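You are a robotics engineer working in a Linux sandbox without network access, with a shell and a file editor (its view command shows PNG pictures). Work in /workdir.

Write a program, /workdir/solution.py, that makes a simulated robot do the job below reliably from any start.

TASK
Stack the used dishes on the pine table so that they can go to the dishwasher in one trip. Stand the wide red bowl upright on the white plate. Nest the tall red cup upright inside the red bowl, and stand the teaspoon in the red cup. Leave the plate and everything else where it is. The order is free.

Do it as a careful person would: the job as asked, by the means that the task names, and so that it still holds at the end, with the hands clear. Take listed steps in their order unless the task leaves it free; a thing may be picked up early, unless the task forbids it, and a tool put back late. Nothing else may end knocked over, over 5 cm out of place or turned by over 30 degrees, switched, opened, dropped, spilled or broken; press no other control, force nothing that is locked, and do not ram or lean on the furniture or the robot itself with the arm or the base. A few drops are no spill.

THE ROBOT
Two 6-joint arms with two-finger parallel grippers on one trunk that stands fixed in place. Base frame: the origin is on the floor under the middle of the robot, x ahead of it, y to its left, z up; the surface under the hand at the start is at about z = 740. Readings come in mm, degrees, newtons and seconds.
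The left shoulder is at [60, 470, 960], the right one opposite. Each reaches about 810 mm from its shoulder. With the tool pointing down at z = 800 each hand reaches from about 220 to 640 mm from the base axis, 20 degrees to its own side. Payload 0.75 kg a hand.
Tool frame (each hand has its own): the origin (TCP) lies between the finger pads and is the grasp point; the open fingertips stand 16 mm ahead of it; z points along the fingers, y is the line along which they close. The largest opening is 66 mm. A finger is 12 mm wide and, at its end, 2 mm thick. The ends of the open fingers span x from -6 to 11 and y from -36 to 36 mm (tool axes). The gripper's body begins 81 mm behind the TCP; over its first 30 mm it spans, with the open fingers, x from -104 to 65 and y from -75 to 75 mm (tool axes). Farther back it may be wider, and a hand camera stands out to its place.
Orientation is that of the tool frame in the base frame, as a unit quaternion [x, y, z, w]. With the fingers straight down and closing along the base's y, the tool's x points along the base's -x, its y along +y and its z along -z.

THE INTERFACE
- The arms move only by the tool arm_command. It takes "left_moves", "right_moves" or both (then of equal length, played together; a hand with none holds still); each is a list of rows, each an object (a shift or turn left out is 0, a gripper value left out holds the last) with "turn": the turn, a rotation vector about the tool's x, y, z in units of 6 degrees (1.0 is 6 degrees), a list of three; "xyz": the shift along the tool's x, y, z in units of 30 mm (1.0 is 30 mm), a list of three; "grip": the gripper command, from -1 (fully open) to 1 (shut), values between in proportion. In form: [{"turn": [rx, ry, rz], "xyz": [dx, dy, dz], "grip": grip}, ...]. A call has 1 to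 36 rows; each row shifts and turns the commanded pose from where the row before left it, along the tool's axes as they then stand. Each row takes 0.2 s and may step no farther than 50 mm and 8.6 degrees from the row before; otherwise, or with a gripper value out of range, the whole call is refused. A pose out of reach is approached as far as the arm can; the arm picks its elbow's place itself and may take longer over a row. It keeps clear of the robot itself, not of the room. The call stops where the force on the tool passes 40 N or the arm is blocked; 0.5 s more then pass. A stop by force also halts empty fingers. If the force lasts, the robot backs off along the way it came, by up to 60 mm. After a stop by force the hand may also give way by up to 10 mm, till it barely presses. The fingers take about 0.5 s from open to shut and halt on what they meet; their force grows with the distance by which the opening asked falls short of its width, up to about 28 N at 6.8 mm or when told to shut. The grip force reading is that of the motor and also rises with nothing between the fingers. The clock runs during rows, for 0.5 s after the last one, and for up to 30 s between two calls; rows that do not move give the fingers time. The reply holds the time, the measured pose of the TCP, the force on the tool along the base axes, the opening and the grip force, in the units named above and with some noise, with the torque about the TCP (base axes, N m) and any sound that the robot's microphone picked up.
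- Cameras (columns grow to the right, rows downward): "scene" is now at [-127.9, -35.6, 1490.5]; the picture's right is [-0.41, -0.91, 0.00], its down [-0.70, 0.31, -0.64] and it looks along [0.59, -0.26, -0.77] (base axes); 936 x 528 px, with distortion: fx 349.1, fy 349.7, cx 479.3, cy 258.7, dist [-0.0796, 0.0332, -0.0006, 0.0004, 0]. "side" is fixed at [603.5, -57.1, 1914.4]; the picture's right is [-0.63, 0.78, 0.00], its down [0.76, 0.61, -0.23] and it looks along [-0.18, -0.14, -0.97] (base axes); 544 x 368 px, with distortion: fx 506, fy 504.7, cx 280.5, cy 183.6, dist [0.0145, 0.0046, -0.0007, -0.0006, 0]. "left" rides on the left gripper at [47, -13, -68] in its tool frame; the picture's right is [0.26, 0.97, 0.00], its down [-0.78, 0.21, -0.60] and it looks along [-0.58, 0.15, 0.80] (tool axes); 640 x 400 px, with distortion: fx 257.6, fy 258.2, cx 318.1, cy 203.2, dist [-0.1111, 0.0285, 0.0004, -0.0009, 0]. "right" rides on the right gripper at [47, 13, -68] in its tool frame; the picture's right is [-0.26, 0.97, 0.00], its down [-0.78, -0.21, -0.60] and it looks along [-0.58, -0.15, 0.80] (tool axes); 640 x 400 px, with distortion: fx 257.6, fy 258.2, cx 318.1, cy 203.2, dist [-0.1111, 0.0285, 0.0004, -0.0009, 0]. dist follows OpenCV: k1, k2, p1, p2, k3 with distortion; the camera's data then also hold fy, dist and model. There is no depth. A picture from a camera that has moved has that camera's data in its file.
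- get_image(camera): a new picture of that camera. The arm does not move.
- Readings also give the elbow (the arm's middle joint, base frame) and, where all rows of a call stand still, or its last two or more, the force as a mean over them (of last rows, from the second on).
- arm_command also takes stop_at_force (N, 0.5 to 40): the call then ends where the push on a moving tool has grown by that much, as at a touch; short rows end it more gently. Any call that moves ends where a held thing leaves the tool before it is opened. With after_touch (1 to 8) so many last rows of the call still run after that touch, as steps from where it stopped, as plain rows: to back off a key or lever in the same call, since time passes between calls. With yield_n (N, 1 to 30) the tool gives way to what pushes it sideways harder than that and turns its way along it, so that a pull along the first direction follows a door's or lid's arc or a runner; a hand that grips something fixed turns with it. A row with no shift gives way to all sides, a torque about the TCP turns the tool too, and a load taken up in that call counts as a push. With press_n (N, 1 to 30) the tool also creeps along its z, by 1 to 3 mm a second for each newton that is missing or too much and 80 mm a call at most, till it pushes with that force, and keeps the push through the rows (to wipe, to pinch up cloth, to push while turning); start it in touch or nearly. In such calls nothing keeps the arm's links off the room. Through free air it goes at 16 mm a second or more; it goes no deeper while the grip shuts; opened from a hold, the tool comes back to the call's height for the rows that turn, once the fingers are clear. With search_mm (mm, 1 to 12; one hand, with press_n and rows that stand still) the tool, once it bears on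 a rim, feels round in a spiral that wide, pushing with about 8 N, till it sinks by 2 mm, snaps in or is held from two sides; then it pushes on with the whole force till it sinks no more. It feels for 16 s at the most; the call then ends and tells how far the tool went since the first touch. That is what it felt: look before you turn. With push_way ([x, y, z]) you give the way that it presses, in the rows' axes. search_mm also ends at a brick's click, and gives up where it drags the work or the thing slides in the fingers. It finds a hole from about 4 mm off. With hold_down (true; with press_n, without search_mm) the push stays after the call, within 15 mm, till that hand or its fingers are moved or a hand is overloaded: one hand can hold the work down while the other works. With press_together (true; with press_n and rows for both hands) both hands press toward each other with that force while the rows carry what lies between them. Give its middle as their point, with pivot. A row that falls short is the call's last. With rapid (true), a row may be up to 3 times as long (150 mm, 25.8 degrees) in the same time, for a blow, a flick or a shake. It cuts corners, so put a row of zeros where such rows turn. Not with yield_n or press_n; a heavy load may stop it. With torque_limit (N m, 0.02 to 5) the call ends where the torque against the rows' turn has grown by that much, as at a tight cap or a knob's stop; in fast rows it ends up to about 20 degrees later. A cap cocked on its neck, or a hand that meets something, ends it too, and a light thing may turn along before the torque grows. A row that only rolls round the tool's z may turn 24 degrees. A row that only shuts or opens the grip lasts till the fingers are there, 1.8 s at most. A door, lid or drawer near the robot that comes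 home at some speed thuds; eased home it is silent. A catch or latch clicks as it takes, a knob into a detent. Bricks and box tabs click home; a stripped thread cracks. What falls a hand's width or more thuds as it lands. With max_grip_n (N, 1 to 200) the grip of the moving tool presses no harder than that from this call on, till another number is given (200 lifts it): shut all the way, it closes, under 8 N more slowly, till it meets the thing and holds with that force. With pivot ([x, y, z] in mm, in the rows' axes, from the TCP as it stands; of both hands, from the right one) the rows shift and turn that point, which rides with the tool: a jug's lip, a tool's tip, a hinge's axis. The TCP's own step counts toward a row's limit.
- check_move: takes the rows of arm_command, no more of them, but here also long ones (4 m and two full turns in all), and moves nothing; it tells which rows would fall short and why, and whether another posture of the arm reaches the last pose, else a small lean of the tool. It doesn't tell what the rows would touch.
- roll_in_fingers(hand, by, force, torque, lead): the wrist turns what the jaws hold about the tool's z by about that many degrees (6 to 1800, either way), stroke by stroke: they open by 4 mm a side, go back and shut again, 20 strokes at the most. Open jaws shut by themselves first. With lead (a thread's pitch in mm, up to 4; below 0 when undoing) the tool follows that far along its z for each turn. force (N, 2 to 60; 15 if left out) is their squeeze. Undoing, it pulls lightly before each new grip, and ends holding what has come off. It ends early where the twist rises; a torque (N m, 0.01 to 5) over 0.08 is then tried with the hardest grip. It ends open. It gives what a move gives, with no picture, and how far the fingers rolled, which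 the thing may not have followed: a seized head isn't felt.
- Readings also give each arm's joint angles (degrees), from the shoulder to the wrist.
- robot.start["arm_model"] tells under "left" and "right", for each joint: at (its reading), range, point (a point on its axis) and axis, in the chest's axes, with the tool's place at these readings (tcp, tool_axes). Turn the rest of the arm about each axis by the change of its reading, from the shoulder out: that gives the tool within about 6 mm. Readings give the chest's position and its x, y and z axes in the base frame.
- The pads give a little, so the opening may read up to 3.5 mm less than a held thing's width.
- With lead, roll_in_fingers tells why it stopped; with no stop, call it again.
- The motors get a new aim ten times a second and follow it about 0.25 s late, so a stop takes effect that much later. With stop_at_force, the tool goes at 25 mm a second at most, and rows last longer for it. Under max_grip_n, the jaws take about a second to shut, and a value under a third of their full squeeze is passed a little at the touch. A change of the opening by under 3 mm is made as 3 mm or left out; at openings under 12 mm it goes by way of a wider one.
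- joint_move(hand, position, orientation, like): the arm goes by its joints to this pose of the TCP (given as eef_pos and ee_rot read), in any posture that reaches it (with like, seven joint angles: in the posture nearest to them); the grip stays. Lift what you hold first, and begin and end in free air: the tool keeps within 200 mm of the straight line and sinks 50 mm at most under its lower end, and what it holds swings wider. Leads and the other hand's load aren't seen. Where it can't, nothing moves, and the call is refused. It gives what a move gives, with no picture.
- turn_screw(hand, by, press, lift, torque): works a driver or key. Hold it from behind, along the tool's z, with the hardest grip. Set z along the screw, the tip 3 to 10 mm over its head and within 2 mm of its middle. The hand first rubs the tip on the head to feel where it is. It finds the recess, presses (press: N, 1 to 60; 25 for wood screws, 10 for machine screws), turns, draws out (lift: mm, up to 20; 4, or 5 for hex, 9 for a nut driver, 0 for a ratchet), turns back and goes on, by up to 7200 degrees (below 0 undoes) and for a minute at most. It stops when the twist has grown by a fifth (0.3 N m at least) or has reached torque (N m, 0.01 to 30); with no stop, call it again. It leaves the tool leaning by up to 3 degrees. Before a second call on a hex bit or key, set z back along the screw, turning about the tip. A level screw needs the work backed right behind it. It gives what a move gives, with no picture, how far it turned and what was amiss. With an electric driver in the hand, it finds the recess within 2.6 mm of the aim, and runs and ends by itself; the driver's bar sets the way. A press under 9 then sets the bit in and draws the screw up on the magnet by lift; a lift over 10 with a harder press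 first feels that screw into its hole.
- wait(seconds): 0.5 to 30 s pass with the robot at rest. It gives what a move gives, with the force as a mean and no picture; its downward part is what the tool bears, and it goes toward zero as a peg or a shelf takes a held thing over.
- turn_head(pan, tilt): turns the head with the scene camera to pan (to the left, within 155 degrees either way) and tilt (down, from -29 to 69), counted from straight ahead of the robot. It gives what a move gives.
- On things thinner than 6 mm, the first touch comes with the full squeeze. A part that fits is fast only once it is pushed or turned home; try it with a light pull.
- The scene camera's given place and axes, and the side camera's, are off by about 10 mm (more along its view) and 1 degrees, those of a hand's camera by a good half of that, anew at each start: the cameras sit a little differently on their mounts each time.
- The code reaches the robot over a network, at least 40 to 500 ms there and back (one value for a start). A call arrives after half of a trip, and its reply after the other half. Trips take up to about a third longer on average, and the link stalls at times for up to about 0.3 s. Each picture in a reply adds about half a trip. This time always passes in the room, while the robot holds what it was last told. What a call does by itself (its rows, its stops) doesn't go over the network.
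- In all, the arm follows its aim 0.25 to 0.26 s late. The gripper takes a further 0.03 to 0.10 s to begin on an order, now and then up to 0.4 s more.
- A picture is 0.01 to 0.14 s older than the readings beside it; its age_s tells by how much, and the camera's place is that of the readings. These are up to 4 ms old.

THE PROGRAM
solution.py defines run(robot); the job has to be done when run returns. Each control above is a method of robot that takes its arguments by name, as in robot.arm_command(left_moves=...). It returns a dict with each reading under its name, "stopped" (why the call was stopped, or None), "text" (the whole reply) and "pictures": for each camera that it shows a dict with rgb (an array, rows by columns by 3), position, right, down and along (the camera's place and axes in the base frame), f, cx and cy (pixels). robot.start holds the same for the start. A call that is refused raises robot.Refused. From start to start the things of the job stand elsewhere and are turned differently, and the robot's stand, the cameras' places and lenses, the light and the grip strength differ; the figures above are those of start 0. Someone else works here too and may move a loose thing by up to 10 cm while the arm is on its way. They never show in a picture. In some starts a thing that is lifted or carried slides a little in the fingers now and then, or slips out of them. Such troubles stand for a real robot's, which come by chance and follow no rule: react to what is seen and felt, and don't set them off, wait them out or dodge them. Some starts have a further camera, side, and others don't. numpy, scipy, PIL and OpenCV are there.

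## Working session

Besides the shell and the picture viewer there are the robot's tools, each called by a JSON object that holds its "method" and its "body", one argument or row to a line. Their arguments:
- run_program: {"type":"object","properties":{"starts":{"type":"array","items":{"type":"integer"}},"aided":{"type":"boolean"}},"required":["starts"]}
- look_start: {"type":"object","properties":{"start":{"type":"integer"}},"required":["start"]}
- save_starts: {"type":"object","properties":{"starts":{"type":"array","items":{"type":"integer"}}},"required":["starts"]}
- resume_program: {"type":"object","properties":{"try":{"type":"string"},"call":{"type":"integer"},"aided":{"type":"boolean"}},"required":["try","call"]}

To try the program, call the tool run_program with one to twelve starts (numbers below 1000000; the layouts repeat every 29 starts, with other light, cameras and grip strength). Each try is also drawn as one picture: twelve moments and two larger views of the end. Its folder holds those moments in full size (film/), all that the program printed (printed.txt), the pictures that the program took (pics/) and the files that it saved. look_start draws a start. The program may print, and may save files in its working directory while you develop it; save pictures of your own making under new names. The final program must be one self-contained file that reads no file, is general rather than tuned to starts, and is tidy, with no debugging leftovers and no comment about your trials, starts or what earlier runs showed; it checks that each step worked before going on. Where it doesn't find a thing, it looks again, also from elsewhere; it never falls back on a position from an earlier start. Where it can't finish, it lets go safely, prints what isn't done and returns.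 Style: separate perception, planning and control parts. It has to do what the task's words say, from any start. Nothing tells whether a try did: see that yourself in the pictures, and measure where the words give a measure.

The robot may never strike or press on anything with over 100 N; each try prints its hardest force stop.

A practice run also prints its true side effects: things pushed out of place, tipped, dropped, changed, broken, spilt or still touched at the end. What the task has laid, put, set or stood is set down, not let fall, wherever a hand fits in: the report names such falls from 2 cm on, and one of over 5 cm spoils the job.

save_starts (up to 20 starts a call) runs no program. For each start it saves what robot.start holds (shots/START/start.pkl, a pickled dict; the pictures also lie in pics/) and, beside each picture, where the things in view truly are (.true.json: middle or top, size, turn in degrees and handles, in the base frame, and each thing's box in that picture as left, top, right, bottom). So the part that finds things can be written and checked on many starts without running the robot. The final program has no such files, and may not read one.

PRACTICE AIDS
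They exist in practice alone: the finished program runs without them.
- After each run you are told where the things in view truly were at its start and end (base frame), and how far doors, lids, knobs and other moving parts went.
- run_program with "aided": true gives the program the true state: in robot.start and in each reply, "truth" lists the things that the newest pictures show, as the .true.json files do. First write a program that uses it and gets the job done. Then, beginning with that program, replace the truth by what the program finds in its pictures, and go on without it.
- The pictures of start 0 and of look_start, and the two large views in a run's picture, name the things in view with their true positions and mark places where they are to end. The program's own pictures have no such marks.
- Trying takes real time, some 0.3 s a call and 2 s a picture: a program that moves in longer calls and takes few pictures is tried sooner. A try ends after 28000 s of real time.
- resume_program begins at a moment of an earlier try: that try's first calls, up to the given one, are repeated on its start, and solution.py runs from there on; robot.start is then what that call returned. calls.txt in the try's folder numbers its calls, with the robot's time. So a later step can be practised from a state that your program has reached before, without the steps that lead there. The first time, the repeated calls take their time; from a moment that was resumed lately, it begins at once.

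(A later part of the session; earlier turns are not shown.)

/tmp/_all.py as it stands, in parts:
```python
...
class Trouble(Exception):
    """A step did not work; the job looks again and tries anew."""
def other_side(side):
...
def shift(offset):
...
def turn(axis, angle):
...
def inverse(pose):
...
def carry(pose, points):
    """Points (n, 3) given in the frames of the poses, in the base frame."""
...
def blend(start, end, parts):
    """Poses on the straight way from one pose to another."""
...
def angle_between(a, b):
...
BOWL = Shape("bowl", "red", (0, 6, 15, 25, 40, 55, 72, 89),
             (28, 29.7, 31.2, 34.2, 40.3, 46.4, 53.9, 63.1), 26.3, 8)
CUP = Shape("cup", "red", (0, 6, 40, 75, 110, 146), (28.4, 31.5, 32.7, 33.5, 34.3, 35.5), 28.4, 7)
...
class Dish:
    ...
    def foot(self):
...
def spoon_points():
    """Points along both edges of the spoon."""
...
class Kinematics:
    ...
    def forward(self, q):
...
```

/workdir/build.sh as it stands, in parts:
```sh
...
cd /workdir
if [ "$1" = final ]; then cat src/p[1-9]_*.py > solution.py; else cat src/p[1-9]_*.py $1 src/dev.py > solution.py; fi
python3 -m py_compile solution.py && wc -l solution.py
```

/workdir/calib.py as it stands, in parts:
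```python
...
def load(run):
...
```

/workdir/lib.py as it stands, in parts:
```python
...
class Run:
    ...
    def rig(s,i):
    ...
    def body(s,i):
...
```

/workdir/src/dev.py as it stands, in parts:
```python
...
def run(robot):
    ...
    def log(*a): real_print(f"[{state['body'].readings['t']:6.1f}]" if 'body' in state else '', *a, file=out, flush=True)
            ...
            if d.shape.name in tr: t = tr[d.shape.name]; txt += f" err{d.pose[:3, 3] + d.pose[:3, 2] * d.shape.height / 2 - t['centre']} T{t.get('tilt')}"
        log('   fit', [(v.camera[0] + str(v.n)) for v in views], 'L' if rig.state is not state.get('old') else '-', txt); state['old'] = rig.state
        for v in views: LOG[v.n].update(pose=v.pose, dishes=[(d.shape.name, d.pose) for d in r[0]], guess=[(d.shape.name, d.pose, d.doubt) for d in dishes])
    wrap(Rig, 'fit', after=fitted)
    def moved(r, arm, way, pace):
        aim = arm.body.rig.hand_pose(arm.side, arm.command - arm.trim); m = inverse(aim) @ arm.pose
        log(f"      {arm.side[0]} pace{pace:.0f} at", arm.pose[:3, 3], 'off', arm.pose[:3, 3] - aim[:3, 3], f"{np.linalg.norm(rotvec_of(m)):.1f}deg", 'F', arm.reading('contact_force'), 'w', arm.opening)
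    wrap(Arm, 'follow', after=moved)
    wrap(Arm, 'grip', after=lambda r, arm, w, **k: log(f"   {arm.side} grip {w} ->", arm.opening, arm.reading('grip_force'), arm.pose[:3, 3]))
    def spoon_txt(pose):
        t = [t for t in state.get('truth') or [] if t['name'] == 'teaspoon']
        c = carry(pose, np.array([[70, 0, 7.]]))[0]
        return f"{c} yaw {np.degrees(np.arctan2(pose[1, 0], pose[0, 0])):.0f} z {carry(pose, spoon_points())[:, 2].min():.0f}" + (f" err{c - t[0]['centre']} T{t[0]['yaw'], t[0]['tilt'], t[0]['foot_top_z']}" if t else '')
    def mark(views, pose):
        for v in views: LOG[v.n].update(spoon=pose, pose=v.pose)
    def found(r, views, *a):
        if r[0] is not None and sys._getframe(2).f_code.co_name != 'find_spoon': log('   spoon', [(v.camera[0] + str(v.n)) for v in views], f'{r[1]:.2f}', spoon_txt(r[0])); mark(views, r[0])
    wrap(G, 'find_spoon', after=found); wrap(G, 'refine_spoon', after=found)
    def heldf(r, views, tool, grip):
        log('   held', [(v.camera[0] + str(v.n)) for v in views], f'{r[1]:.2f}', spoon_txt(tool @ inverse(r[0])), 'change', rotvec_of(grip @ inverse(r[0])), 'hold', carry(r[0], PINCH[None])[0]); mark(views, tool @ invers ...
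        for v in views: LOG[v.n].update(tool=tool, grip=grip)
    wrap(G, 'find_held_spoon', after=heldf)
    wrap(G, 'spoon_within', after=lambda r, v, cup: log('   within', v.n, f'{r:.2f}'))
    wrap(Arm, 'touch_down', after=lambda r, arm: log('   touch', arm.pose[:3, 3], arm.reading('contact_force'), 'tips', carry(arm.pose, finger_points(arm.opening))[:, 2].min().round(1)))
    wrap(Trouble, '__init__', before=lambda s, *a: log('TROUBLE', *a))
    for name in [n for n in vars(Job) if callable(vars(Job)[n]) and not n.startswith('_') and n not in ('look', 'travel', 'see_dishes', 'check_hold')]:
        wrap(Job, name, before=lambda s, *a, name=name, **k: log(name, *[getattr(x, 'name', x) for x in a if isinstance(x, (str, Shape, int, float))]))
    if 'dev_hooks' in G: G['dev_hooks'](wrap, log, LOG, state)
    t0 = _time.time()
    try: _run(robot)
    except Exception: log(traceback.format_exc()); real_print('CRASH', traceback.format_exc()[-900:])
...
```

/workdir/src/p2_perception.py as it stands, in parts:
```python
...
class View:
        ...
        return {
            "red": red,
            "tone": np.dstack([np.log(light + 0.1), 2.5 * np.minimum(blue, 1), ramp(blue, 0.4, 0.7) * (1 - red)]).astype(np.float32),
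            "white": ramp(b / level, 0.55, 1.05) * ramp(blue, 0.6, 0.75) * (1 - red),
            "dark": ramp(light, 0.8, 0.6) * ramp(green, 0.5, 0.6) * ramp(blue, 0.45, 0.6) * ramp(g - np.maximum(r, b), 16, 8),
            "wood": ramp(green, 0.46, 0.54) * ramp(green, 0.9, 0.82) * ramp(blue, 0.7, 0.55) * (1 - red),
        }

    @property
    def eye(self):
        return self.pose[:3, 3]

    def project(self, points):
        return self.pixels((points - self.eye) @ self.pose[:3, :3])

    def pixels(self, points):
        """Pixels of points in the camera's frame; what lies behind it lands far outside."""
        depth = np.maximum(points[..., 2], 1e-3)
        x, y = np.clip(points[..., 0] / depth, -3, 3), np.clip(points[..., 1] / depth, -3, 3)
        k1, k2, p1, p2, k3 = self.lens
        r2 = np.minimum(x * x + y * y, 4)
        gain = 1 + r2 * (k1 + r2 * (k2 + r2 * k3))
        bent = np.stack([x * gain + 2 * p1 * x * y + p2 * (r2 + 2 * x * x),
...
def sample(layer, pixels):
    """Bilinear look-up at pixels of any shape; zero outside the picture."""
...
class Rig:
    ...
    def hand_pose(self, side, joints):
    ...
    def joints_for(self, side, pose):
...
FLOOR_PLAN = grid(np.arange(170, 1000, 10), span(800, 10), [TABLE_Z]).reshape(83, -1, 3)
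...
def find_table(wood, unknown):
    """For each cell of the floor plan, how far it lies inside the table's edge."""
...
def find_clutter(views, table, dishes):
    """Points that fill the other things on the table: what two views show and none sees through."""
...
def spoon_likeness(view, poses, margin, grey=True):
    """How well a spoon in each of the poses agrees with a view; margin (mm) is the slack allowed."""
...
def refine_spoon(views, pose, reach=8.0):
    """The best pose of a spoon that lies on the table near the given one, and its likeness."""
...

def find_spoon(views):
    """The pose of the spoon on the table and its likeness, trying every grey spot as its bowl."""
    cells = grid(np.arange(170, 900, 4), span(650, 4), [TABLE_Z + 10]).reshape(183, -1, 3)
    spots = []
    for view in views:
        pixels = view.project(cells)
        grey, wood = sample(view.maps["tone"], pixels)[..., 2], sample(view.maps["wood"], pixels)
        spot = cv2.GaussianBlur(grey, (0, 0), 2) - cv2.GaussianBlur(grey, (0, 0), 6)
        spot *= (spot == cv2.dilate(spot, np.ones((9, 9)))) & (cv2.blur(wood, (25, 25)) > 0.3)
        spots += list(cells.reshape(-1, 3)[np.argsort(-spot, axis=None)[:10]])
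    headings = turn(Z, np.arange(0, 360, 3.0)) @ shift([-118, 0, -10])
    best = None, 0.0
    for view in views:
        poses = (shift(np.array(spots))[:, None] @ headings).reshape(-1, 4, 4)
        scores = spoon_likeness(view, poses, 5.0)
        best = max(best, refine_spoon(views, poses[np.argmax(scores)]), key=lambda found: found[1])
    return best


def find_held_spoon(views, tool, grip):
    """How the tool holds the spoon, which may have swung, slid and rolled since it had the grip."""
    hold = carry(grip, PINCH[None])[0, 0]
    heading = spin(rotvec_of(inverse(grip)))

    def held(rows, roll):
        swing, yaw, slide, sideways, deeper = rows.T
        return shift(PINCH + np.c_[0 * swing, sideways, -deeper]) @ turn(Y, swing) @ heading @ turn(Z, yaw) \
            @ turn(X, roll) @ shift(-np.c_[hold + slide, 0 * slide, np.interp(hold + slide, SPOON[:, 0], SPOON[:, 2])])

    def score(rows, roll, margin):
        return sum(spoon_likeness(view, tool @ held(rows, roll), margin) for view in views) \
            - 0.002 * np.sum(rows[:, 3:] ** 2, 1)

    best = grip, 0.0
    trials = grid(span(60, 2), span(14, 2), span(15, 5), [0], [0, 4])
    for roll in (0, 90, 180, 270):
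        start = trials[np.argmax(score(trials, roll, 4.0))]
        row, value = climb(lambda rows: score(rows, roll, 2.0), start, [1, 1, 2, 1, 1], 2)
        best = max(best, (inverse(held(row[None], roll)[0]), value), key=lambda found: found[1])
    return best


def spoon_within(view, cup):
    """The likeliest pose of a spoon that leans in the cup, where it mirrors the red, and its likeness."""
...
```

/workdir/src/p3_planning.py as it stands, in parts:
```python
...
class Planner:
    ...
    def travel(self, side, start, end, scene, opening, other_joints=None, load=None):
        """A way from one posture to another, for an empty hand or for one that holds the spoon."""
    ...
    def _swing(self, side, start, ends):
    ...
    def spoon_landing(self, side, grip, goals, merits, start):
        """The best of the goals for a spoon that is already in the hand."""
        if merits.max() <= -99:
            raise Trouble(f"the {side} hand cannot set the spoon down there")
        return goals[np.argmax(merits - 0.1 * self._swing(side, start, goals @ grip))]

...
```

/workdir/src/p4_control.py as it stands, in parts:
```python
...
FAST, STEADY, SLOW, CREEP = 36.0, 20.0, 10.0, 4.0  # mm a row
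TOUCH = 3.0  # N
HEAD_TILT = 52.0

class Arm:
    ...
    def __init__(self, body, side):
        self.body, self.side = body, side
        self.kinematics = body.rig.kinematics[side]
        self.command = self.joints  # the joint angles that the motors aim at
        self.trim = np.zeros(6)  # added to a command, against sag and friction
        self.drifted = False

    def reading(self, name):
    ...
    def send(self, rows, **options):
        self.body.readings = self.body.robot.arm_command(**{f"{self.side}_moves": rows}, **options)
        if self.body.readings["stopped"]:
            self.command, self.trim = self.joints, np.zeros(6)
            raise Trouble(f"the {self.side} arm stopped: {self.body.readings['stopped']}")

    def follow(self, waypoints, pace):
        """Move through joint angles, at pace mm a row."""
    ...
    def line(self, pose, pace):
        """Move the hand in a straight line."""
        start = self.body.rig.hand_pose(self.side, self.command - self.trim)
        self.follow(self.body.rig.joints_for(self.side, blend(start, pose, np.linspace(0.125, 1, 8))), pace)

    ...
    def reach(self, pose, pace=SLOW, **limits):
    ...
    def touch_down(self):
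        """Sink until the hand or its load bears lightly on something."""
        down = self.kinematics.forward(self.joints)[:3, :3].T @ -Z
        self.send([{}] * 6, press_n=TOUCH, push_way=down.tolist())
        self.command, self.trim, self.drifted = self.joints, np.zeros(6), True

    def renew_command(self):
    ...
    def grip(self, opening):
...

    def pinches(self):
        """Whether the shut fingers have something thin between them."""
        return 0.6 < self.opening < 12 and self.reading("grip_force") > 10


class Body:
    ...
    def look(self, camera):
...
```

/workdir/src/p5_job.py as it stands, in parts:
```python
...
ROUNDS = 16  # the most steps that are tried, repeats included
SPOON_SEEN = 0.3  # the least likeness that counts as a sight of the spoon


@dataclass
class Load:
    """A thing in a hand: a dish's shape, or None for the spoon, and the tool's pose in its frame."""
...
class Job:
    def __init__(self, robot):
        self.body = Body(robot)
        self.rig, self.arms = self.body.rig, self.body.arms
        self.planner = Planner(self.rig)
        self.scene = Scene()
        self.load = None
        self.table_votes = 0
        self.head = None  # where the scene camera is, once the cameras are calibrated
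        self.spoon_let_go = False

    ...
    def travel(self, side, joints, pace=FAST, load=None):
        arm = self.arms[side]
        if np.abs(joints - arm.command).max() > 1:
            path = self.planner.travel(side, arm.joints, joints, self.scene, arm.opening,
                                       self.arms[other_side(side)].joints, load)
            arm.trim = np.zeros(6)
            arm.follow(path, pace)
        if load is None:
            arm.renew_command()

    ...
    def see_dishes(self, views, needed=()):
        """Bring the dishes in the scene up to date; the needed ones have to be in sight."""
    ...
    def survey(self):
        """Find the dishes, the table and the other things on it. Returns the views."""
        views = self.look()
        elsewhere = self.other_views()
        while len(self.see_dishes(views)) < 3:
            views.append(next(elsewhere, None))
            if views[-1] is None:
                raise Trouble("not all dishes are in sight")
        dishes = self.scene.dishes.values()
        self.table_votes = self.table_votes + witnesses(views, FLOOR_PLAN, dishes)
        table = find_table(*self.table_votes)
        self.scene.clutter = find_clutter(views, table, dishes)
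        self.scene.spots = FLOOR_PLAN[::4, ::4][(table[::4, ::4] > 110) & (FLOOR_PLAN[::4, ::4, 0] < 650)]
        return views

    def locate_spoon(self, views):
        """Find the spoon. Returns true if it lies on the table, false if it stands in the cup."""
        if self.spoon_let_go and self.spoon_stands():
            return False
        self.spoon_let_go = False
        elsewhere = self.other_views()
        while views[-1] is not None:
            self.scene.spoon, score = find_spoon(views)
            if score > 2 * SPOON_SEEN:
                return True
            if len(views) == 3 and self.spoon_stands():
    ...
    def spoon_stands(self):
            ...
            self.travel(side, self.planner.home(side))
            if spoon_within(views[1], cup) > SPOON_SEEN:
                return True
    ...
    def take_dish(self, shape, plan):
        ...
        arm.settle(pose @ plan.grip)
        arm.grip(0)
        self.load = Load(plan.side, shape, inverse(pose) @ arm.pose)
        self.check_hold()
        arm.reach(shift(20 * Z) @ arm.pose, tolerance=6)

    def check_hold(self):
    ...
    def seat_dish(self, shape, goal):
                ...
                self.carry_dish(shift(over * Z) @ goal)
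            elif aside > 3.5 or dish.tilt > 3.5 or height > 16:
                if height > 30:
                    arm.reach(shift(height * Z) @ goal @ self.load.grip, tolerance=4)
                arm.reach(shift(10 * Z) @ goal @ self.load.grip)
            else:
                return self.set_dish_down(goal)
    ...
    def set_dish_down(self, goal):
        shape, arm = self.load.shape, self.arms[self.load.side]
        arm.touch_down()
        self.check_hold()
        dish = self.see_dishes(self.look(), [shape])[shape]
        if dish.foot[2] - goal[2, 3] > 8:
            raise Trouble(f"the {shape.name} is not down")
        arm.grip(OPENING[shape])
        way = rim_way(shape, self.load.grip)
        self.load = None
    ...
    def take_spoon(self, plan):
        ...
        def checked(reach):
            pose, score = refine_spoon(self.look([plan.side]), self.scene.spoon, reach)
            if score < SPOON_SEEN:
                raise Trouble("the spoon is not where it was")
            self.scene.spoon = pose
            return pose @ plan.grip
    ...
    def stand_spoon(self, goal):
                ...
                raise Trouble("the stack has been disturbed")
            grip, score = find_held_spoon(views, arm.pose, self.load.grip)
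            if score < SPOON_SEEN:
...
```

View /workdir/v/a.png

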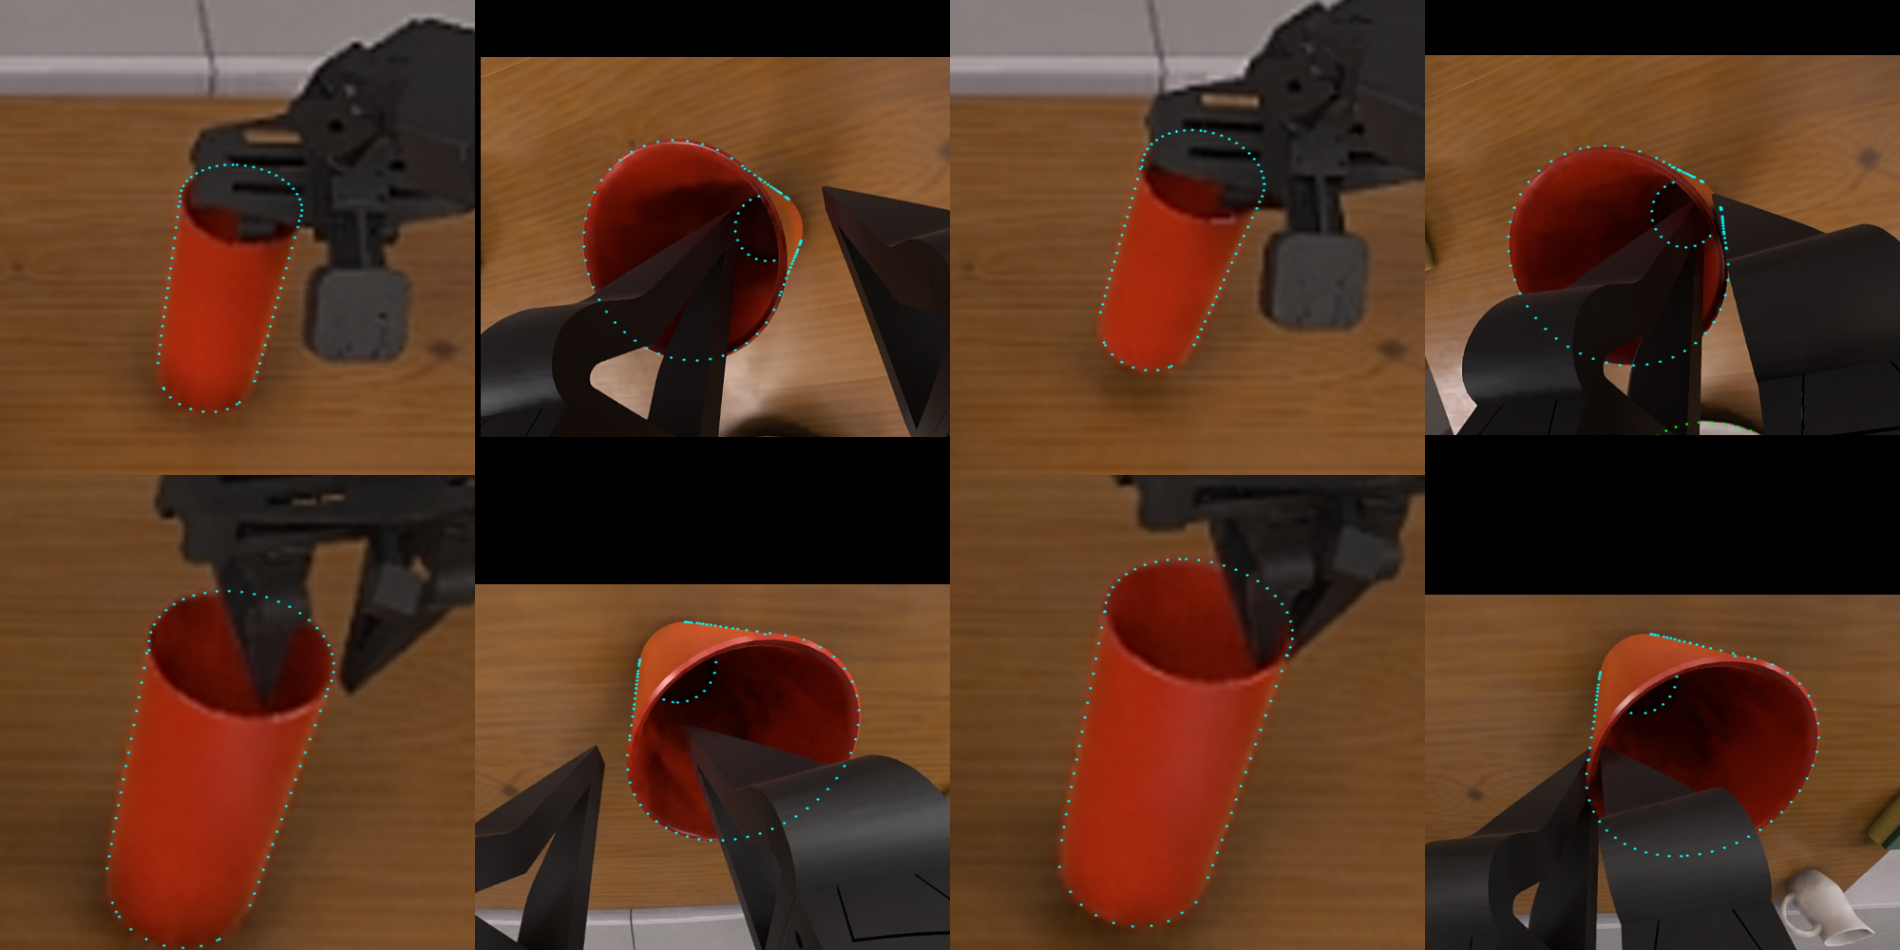

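```bash
cd /workdir; python3 - <<'E'
p='src/p4_control.py'; s=open(p).read()
s=s.replace('''        self.trim = np.zeros(6)  # added to a command, against sag and friction
''','''        self.trim = SAG  # added to a command, against sag and friction
''')
s=s.replace("HEAD_TILT = 52.0","SAG = np.array([0, -0.7, 0, 0, 0, 0])  # degrees by which the joints are aimed off, to bear the arm's weight\nHEAD_TILT = 52.0")
s=s.replace('''    @property
    def opening(self):''','''    @property
    def aim(self):
        """The pose that the hand has last been sent to."""
        return self.body.rig.hand_pose(self.side, self.command - self.trim)

    @property
    def opening(self):''')
s=s.replace('''            self.command, self.trim = self.joints, np.zeros(6)
            raise''','''            self.command, self.trim, self.drifted = self.joints, np.zeros(6), True
            raise''')
s=s.replace('''        start = self.body.rig.hand_pose(self.side, self.command - self.trim)
        self.follow(self.body.rig.joints_for(self.side, blend(start, pose, np.linspace(0.125, 1, 8))), pace)''','''        self.follow(self.body.rig.joints_for(self.side, blend(self.aim, pose, np.linspace(0.125, 1, 8))), pace)''')
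s=s.replace('''        down = self.kinematics.forward(self.joints)[:3, :3].T @ -Z
        self.send([{}] * 6, press_n=TOUCH, push_way=down.tolist())
        self.command, self.trim, self.drifted = self.joints, np.zeros(6), True
''','''        before, aim = self.pose, self.aim
        down = self.kinematics.forward(self.command)[:3, :3].T @ -Z
        self.send([{}] * 8, press_n=TOUCH, push_way=down.tolist())
        sunk = before[2, 3] - self.pose[2, 3] + TOUCH  # the arm gives about a millimetre for each newton
        self.command = np.nan_to_num(self.body.rig.joints_for(self.side, shift(-sunk * Z) @ aim) + self.trim - self.command) \\
            + self.command
        self.drifted = True
''')
s=s.replace('''    def pinches(self):''','''    def shut(self):
        """Close the fingers; if they catch on what the tips rest on, the stop eases the push."""
        try:
            self.grip(0)
        except Trouble:
            self.grip(0)

    def pinches(self):''')
open(p,'w').write(s)

p='src/p5_job.py'; s=open(p).read()
s=s.replace('''        if np.abs(joints - arm.command).max() > 1:
            path = self.planner.travel(side, arm.joints, joints, self.scene, arm.opening,
                                       self.arms[other_side(side)].joints, load)
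            arm.trim = np.zeros(6)
''','''        start = arm.command - arm.trim
        if not np.allclose(joints, start, atol=1):
            path = self.planner.travel(side, start, joints, self.scene, arm.opening, self.arms[other_side(side)].joints, load)
            arm.trim = SAG
''')
s=s.replace('''        arm.grip(0)
        self.load = Load(plan.side, shape, inverse(pose) @ arm.pose)
''','''        self.load = Load(plan.side, shape, inverse(pose) @ arm.pose)
        arm.shut()
''')
s=s.replace('''        arm.touch_down()
        arm.grip(0)
        self.load = Load(plan.side, None, plan.grip)
        self.check_hold()
        arm.line(shift(45 * Z) @ arm.pose, SLOW)
''','''        arm.touch_down()
        arm.line(shift(6 * Z) @ arm.aim, CREEP)
        self.load = Load(plan.side, None, plan.grip)
        arm.shut()
        self.check_hold()
        arm.line(shift(45 * Z) @ arm.pose, SLOW)
''')
s=s.replace('''            elif aside > 3.5 or dish.tilt > 3.5 or height > 16:
                if height > 30:
                    arm.reach(shift(height * Z) @ goal @ self.load.grip, tolerance=4)
                arm.reach(shift(10 * Z) @ goal @ self.load.grip)
''','''            elif aside > 3.5 or dish.tilt > 3.5 or height > LAST_GAP[shape] + 8:
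                if height > LAST_GAP[shape] + 15:
                    arm.reach(shift(height * Z) @ goal @ self.load.grip, tolerance=4)
                arm.reach(shift(LAST_GAP[shape] * Z) @ goal @ self.load.grip)
''')
s=s.replace('''        arm.touch_down()
        self.check_hold()
        dish = self.see_dishes(self.look(), [shape])[shape]
        if dish.foot[2] - goal[2, 3] > 8:
            raise Trouble(f"the {shape.name} is not down")
''','''        for slack in (4, 6, 9):
            arm.touch_down()
            self.check_hold()
            dish = self.see_dishes(self.look(), [shape])[shape]
            if dish.foot[2] - goal[2, 3] < slack:
                break
        else:
            raise Trouble(f"the {shape.name} does not go down")
''')
s=s.replace('''SPOON_SEEN = 0.3  # the least likeness that counts as a sight of the spoon
''','''SPOON_SEEN = 0.3  # the least likeness that counts as a sight of the spoon
LAST_GAP = {BOWL: 12.0, CUP: 22.0}  # from this height over its seat a dish is lowered by feel
''')
s=s.replace("if spoon_within(views[1], cup) > SPOON_SEEN:","if spoon_within(views[1], cup)[1] > 1.5 * SPOON_SEEN:")
s=s.replace("grip, score = find_held_spoon(views, arm.pose, self.load.grip)","grip, score = find_held_spoon([view for view in views if view.camera != side], arm.pose, self.load.grip)")
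s=s.replace("self.scene.spoon, score = find_spoon(views)","self.scene.spoon, score = find_spoon(views, self.table, self.refuted)")
s=s.replace('''        table = find_table(*self.table_votes)
        self.scene.clutter = find_clutter(views, table, dishes)
        self.scene.spots = FLOOR_PLAN[::4, ::4][(table[::4, ::4] > 110) & (FLOOR_PLAN[::4, ::4, 0] < 650)]''','''        self.table = find_table(*self.table_votes)
        self.scene.clutter = find_clutter(views, self.table, dishes)
        self.scene.spots = FLOOR_PLAN[::4, ::4][(self.table[::4, ::4] > 110) & (FLOOR_PLAN[::4, ::4, 0] < 650)]''')
s=s.replace('''        self.table_votes = 0
''','''        self.table_votes, self.table = 0, None
        self.refuted = []  # poses at which a close look showed no spoon
''')
s=s.replace('''            if score < SPOON_SEEN:
                raise Trouble("the spoon is not where it was")''','''            if score < SPOON_SEEN:
                self.refuted.append(self.scene.spoon)
                raise Trouble("the spoon is not where it was")''')
open(p,'w').write(s)

p='src/p3_planning.py'; s=open(p).read()
s=s.replace("return goals[np.argmax(merits - 0.1 * self._swing(side, start, goals @ grip))]","return goals[np.argmax(np.where(merits > -99, merits - 0.4 * self._swing(side, start, goals @ grip), -np.inf))]")
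open(p,'w').write(s)

p='src/p2_perception.py'; s=open(p).read()
a=s.index('def find_spoon('); b=s.index('def find_held_spoon')
s=s[:a]+'''def find_spoon(views, table, refuted=()):
    """The pose of the spoon on the table and its likeness, trying every grey spot as its bowl."""
    cells = cv2.resize(FLOOR_PLAN, None, fx=2.5, fy=2.5) + 10 * Z
    inside = cv2.resize(cv2.dilate(table, np.ones((5, 5))), None, fx=2.5, fy=2.5) > 0
    spots = []
    for view in views:
        pixels = view.project(cells)
        grey, wood = sample(view.maps["tone"], pixels)[..., 2], sample(view.maps["wood"], pixels)
        spot = cv2.GaussianBlur(grey, (0, 0), 2) - cv2.GaussianBlur(grey, (0, 0), 6)
        spot *= (spot == cv2.dilate(spot, np.ones((9, 9)))) & (cv2.blur(wood, (25, 25)) > 0.3) & inside
        spots += list(cells.reshape(-1, 3)[np.argsort(-spot, axis=None)[:10]])
    poses = (shift(np.array(spots))[:, None] @ turn(Z, np.arange(0, 360, 3.0)) @ shift([-118, 0, -10])).reshape(-1, 4, 4)
    for pose in refuted:
        poses = poses[np.linalg.norm(carry(poses, spoon_points()) - carry(pose, spoon_points()), axis=-1).max(-1) > 25]
    scores = [spoon_likeness(view, poses, 5.0) for view in views]
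    return max((refine_spoon(views, poses[np.argmax(score)]) for score in (*scores, sum(scores))), key=lambda found: found[1])


'''+s[b:]
s=s.replace('''            - 0.002 * np.sum(rows[:, 3:] ** 2, 1)''','''            - np.abs(rows) @ [0.002, 0.005, 0.003, 0.01, 0.005]''')
open(p,'w').write(s)

p='src/dev.py'; s=open(p).read()
s=s.replace("""after=lambda r, v, cup: log('   within', v.n, f'{r:.2f}'))""","""after=lambda r, v, cup: log('   within', [v.camera[0] + str(v.n)], f'{r[1]:.2f}', f'off axis {angle_between(v.eye - cup.foot - 146 * Z, Z):.0f}'))""")
s=s.replace("""arm.reading('grip_force'), arm.pose[:3, 3]))""","""arm.reading('grip_force'), arm.pose[:3, 3], 'F', arm.reading('contact_force')))""")
s=s.replace("sys._getframe(2).f_code.co_name != 'find_spoon'","sys._getframe(2).f_code.co_name not in ('find_spoon', '<genexpr>')")
open(p,'w').write(s)
E
cat > brief.sh <<'E'
#!/bin/bash
# ./brief.sh RUN : compact log
for d in runs/$1*; do echo "== $d"; grep -E "TROUBLE|PRINT|grip 0|touch|held|spoon \[|within|move_|real time|Error|put_aside" $d/out.txt | grep -v "PRINT Trying" | cut -c1-${2:-190}; done
E
chmod +x brief.sh; ./build.sh
```

```text
1797 solution.py
```

{"method": "run_program", "body": {
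  "starts": [7,8,9,10,11,12],
  "aided": true
}}

```text
start 7: the program ran to its end; ended at 886 s after 406 calls; force stops 0; side effects: none; picture: runs/014_start7/film.png
truly, at the start (base frame, mm): red bowl middle [589.0, -18.0, 785.0], turned -56.0 degrees; side plate middle [330.0, -145.0, 750.0], turned 85.0 degrees; red cup middle [524.0, -364.0, 813.0], turned -60.0 degrees; teaspoon middle [320.0, 210.0, 747.0], turned -62.0 degrees
truly, at the end (base frame, mm): red bowl middle [333.0, -144.0, 791.0], turned -8.0 degrees; side plate middle [330.0, -145.0, 750.0], turned 85.0 degrees; red cup middle [328.0, -121.0, 834.0], turned -59.0 degrees; teaspoon middle [326.0, -100.0, 826.0], turned -77.0 degrees
Trying again: the right arm stopped: stopped in row 7 (right hand): the held thing left the tool; the commanded pose is now the measured one
Trying again: not all dishes are in sight
Trying again: not all dishes are in sight
Trying again: not all dishes are in sight
Trying again: not all dishes are in sight
Trying again: not all dishes are in sight
Trying again: not all dishes are in sight
Trying again: not all dishes are in sight
Trying again: not all dishes are in sight
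Trying again: not all dishes are in sight
Trying again: not all dishes are in sight
Trying again: not all dishes are in sight
Trying again: not all dishes are in sight
Not done: the spoon was not seen in the cup.

start 8: the program ran to its end; ended at 215 s after 169 calls; force stops 0; side effects: none; picture: runs/014_start8/film.png
truly, at the start (base frame, mm): red bowl middle [613.0, 156.0, 785.0], turned -160.0 degrees; side plate middle [361.0, -16.0, 750.0], turned -95.0 degrees; red cup middle [592.0, -277.0, 813.0], turned 63.0 degrees; teaspoon middle [349.0, 278.0, 747.0], turned 18.0 degrees
truly, at the end (base frame, mm): red bowl middle [364.0, -21.0, 791.0], turned -146.0 degrees; side plate middle [361.0, -16.0, 750.0], turned -95.0 degrees; red cup middle [363.0, -20.0, 840.0], turned 50.0 degrees; teaspoon middle [359.0, -29.0, 838.0], turned 79.0 degrees
Done: the bowl is on the plate, the cup in the bowl and the spoon in the cup.

start 9: the program ran to its end; ended at 0 s after 0 calls; force stops 0; side effects: none; picture: runs/014_start9/film.png
truly, at the start (base frame, mm): red bowl middle [572.0, -128.0, 785.0], turned 157.0 degrees; side plate middle [323.0, -171.0, 750.0], turned -37.0 degrees; red cup middle [341.0, -381.0, 813.0], turned -107.0 degrees; teaspoon middle [310.0, 73.0, 747.0], turned -143.0 degrees
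truly, at the end (base frame, mm): red bowl middle [572.0, -128.0, 785.0], turned 157.0 degrees; side plate middle [323.0, -171.0, 750.0], turned -37.0 degrees; red cup middle [341.0, -381.0, 813.0], turned -107.0 degrees; teaspoon middle [310.0, 73.0, 747.0], turned -143.0 degrees
Trying again: the left arm has no free way
Trying again: the left arm has no free way
Trying again: the left arm has no free way
Trying again: the left arm has no free way
Trying again: the left arm has no free way
Trying again: the left arm has no free way
Trying again: the left arm has no free way
Trying again: the left arm has no free way
Trying again: the left arm has no free way
Trying again: the left arm has no free way
Trying again: the left arm has no free way
Trying again: the left arm has no free way
Trying again: the left arm has no free way
Trying again: the left arm has no free way
Trying again: the left arm has no free way
Trying again: the left arm has no free way
Could not withdraw: the left arm has no free way
Could not withdraw: the left arm has no free way
Could not withdraw: the left arm has no free way
Not done: the bowl is not on the plate; the cup is not on the bowl; the spoon was not seen in the cup.

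start 10: the program ran to its end; ended at 222 s after 155 calls; force stops 0; side effects: none; picture: runs/014_start10/film.png
truly, at the start (base frame, mm): red bowl middle [586.0, -80.0, 785.0], turned -161.0 degrees; side plate middle [292.0, -60.0, 750.0], turned 121.0 degrees; red cup middle [476.0, -337.0, 813.0], turned -40.0 degrees; teaspoon middle [376.0, 142.0, 747.0], turned -9.0 degrees
truly, at the end (base frame, mm): red bowl middle [295.0, -59.0, 791.0], turned -106.0 degrees; side plate middle [292.0, -60.0, 750.0], turned 121.0 degrees; red cup middle [296.0, -58.0, 840.0], turned -31.0 degrees; teaspoon middle [295.0, -67.0, 838.0], turned 97.0 degrees
Done: the bowl is on the plate, the cup in the bowl and the spoon in the cup.

start 11: the program ran to its end; ended at 229 s after 168 calls; force stops 0; side effects: none; picture: runs/014_start11/film.png
truly, at the start (base frame, mm): red bowl middle [593.0, 54.0, 785.0], turned -41.0 degrees; side plate middle [287.0, 3.0, 750.0], turned -133.0 degrees; red cup middle [498.0, -161.0, 813.0], turned 52.0 degrees; teaspoon middle [377.0, 226.0, 747.0], turned -179.0 degrees
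truly, at the end (base frame, mm): red bowl middle [290.0, 3.0, 791.0], turned -80.0 degrees; side plate middle [287.0, 3.0, 750.0], turned -133.0 degrees; red cup middle [289.0, 2.0, 840.0], turned 59.0 degrees; teaspoon middle [299.0, 2.0, 838.0], turned -169.0 degrees
Done: the bowl is on the plate, the cup in the bowl and the spoon in the cup.

start 12: the program ran to its end; ended at 298 s after 193 calls; force stops 0; side effects: none; picture: runs/014_start12/film.png
truly, at the start (base frame, mm): red bowl middle [650.0, -112.0, 785.0], turned 95.0 degrees; side plate middle [324.0, -283.0, 750.0], turned -180.0 degrees; red cup middle [570.0, -362.0, 813.0], turned -178.0 degrees; teaspoon middle [484.0, 59.0, 747.0], turned 106.0 degrees
truly, at the end (base frame, mm): red bowl middle [324.0, -281.0, 791.0], turned 154.0 degrees; side plate middle [324.0, -283.0, 750.0], turned -180.0 degrees; red cup middle [324.0, -280.0, 839.0], turned -173.0 degrees; teaspoon middle [326.0, -285.0, 836.0], turned 118.0 degrees
Trying again: the bowl has moved
Done: the bowl is on the plate, the cup in the bowl and the spoon in the cup.
```

```bash
cd /workdir && ls && ls runs | tail -20 && wc -l src/*.py
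```

```text
__pycache__
brief.sh
build.sh
calib.py
calib2.py
calib3.py
calib_poses.pkl
lib.py
lst.py
mont.py
pics
runs
shots
show.py
solution.py
src
src_bak_012
start0
t1.py
t10.py
t11.py
t12.py
t2.py
t3.py
t4.py
t5.py
t6.py
t7.py
t8.py
t9.py
v
006_start0
006_start3
007_start0
008_start0
009_start0
009_start1
009_start2
010_start5
011_start16
012_start13
012_start23
013_start4
013_start6
013_start7
014_start10
014_start11
014_start12
014_start7
014_start8
014_start9
    70 src/base0.py
    70 src/dev.py
    29 src/exp1.py
    29 src/exp2.py
    27 src/exp3.py
    18 src/exp4.py
   321 src/p1_geometry.py
   553 src/p2_perception.py
   322 src/p3_planning.py
   152 src/p4_control.py
   379 src/p5_job.py
    82 src/vis0.py
    14 src/x1.py
    30 src/x2.py
    32 src/x3.py
  2128 total
```

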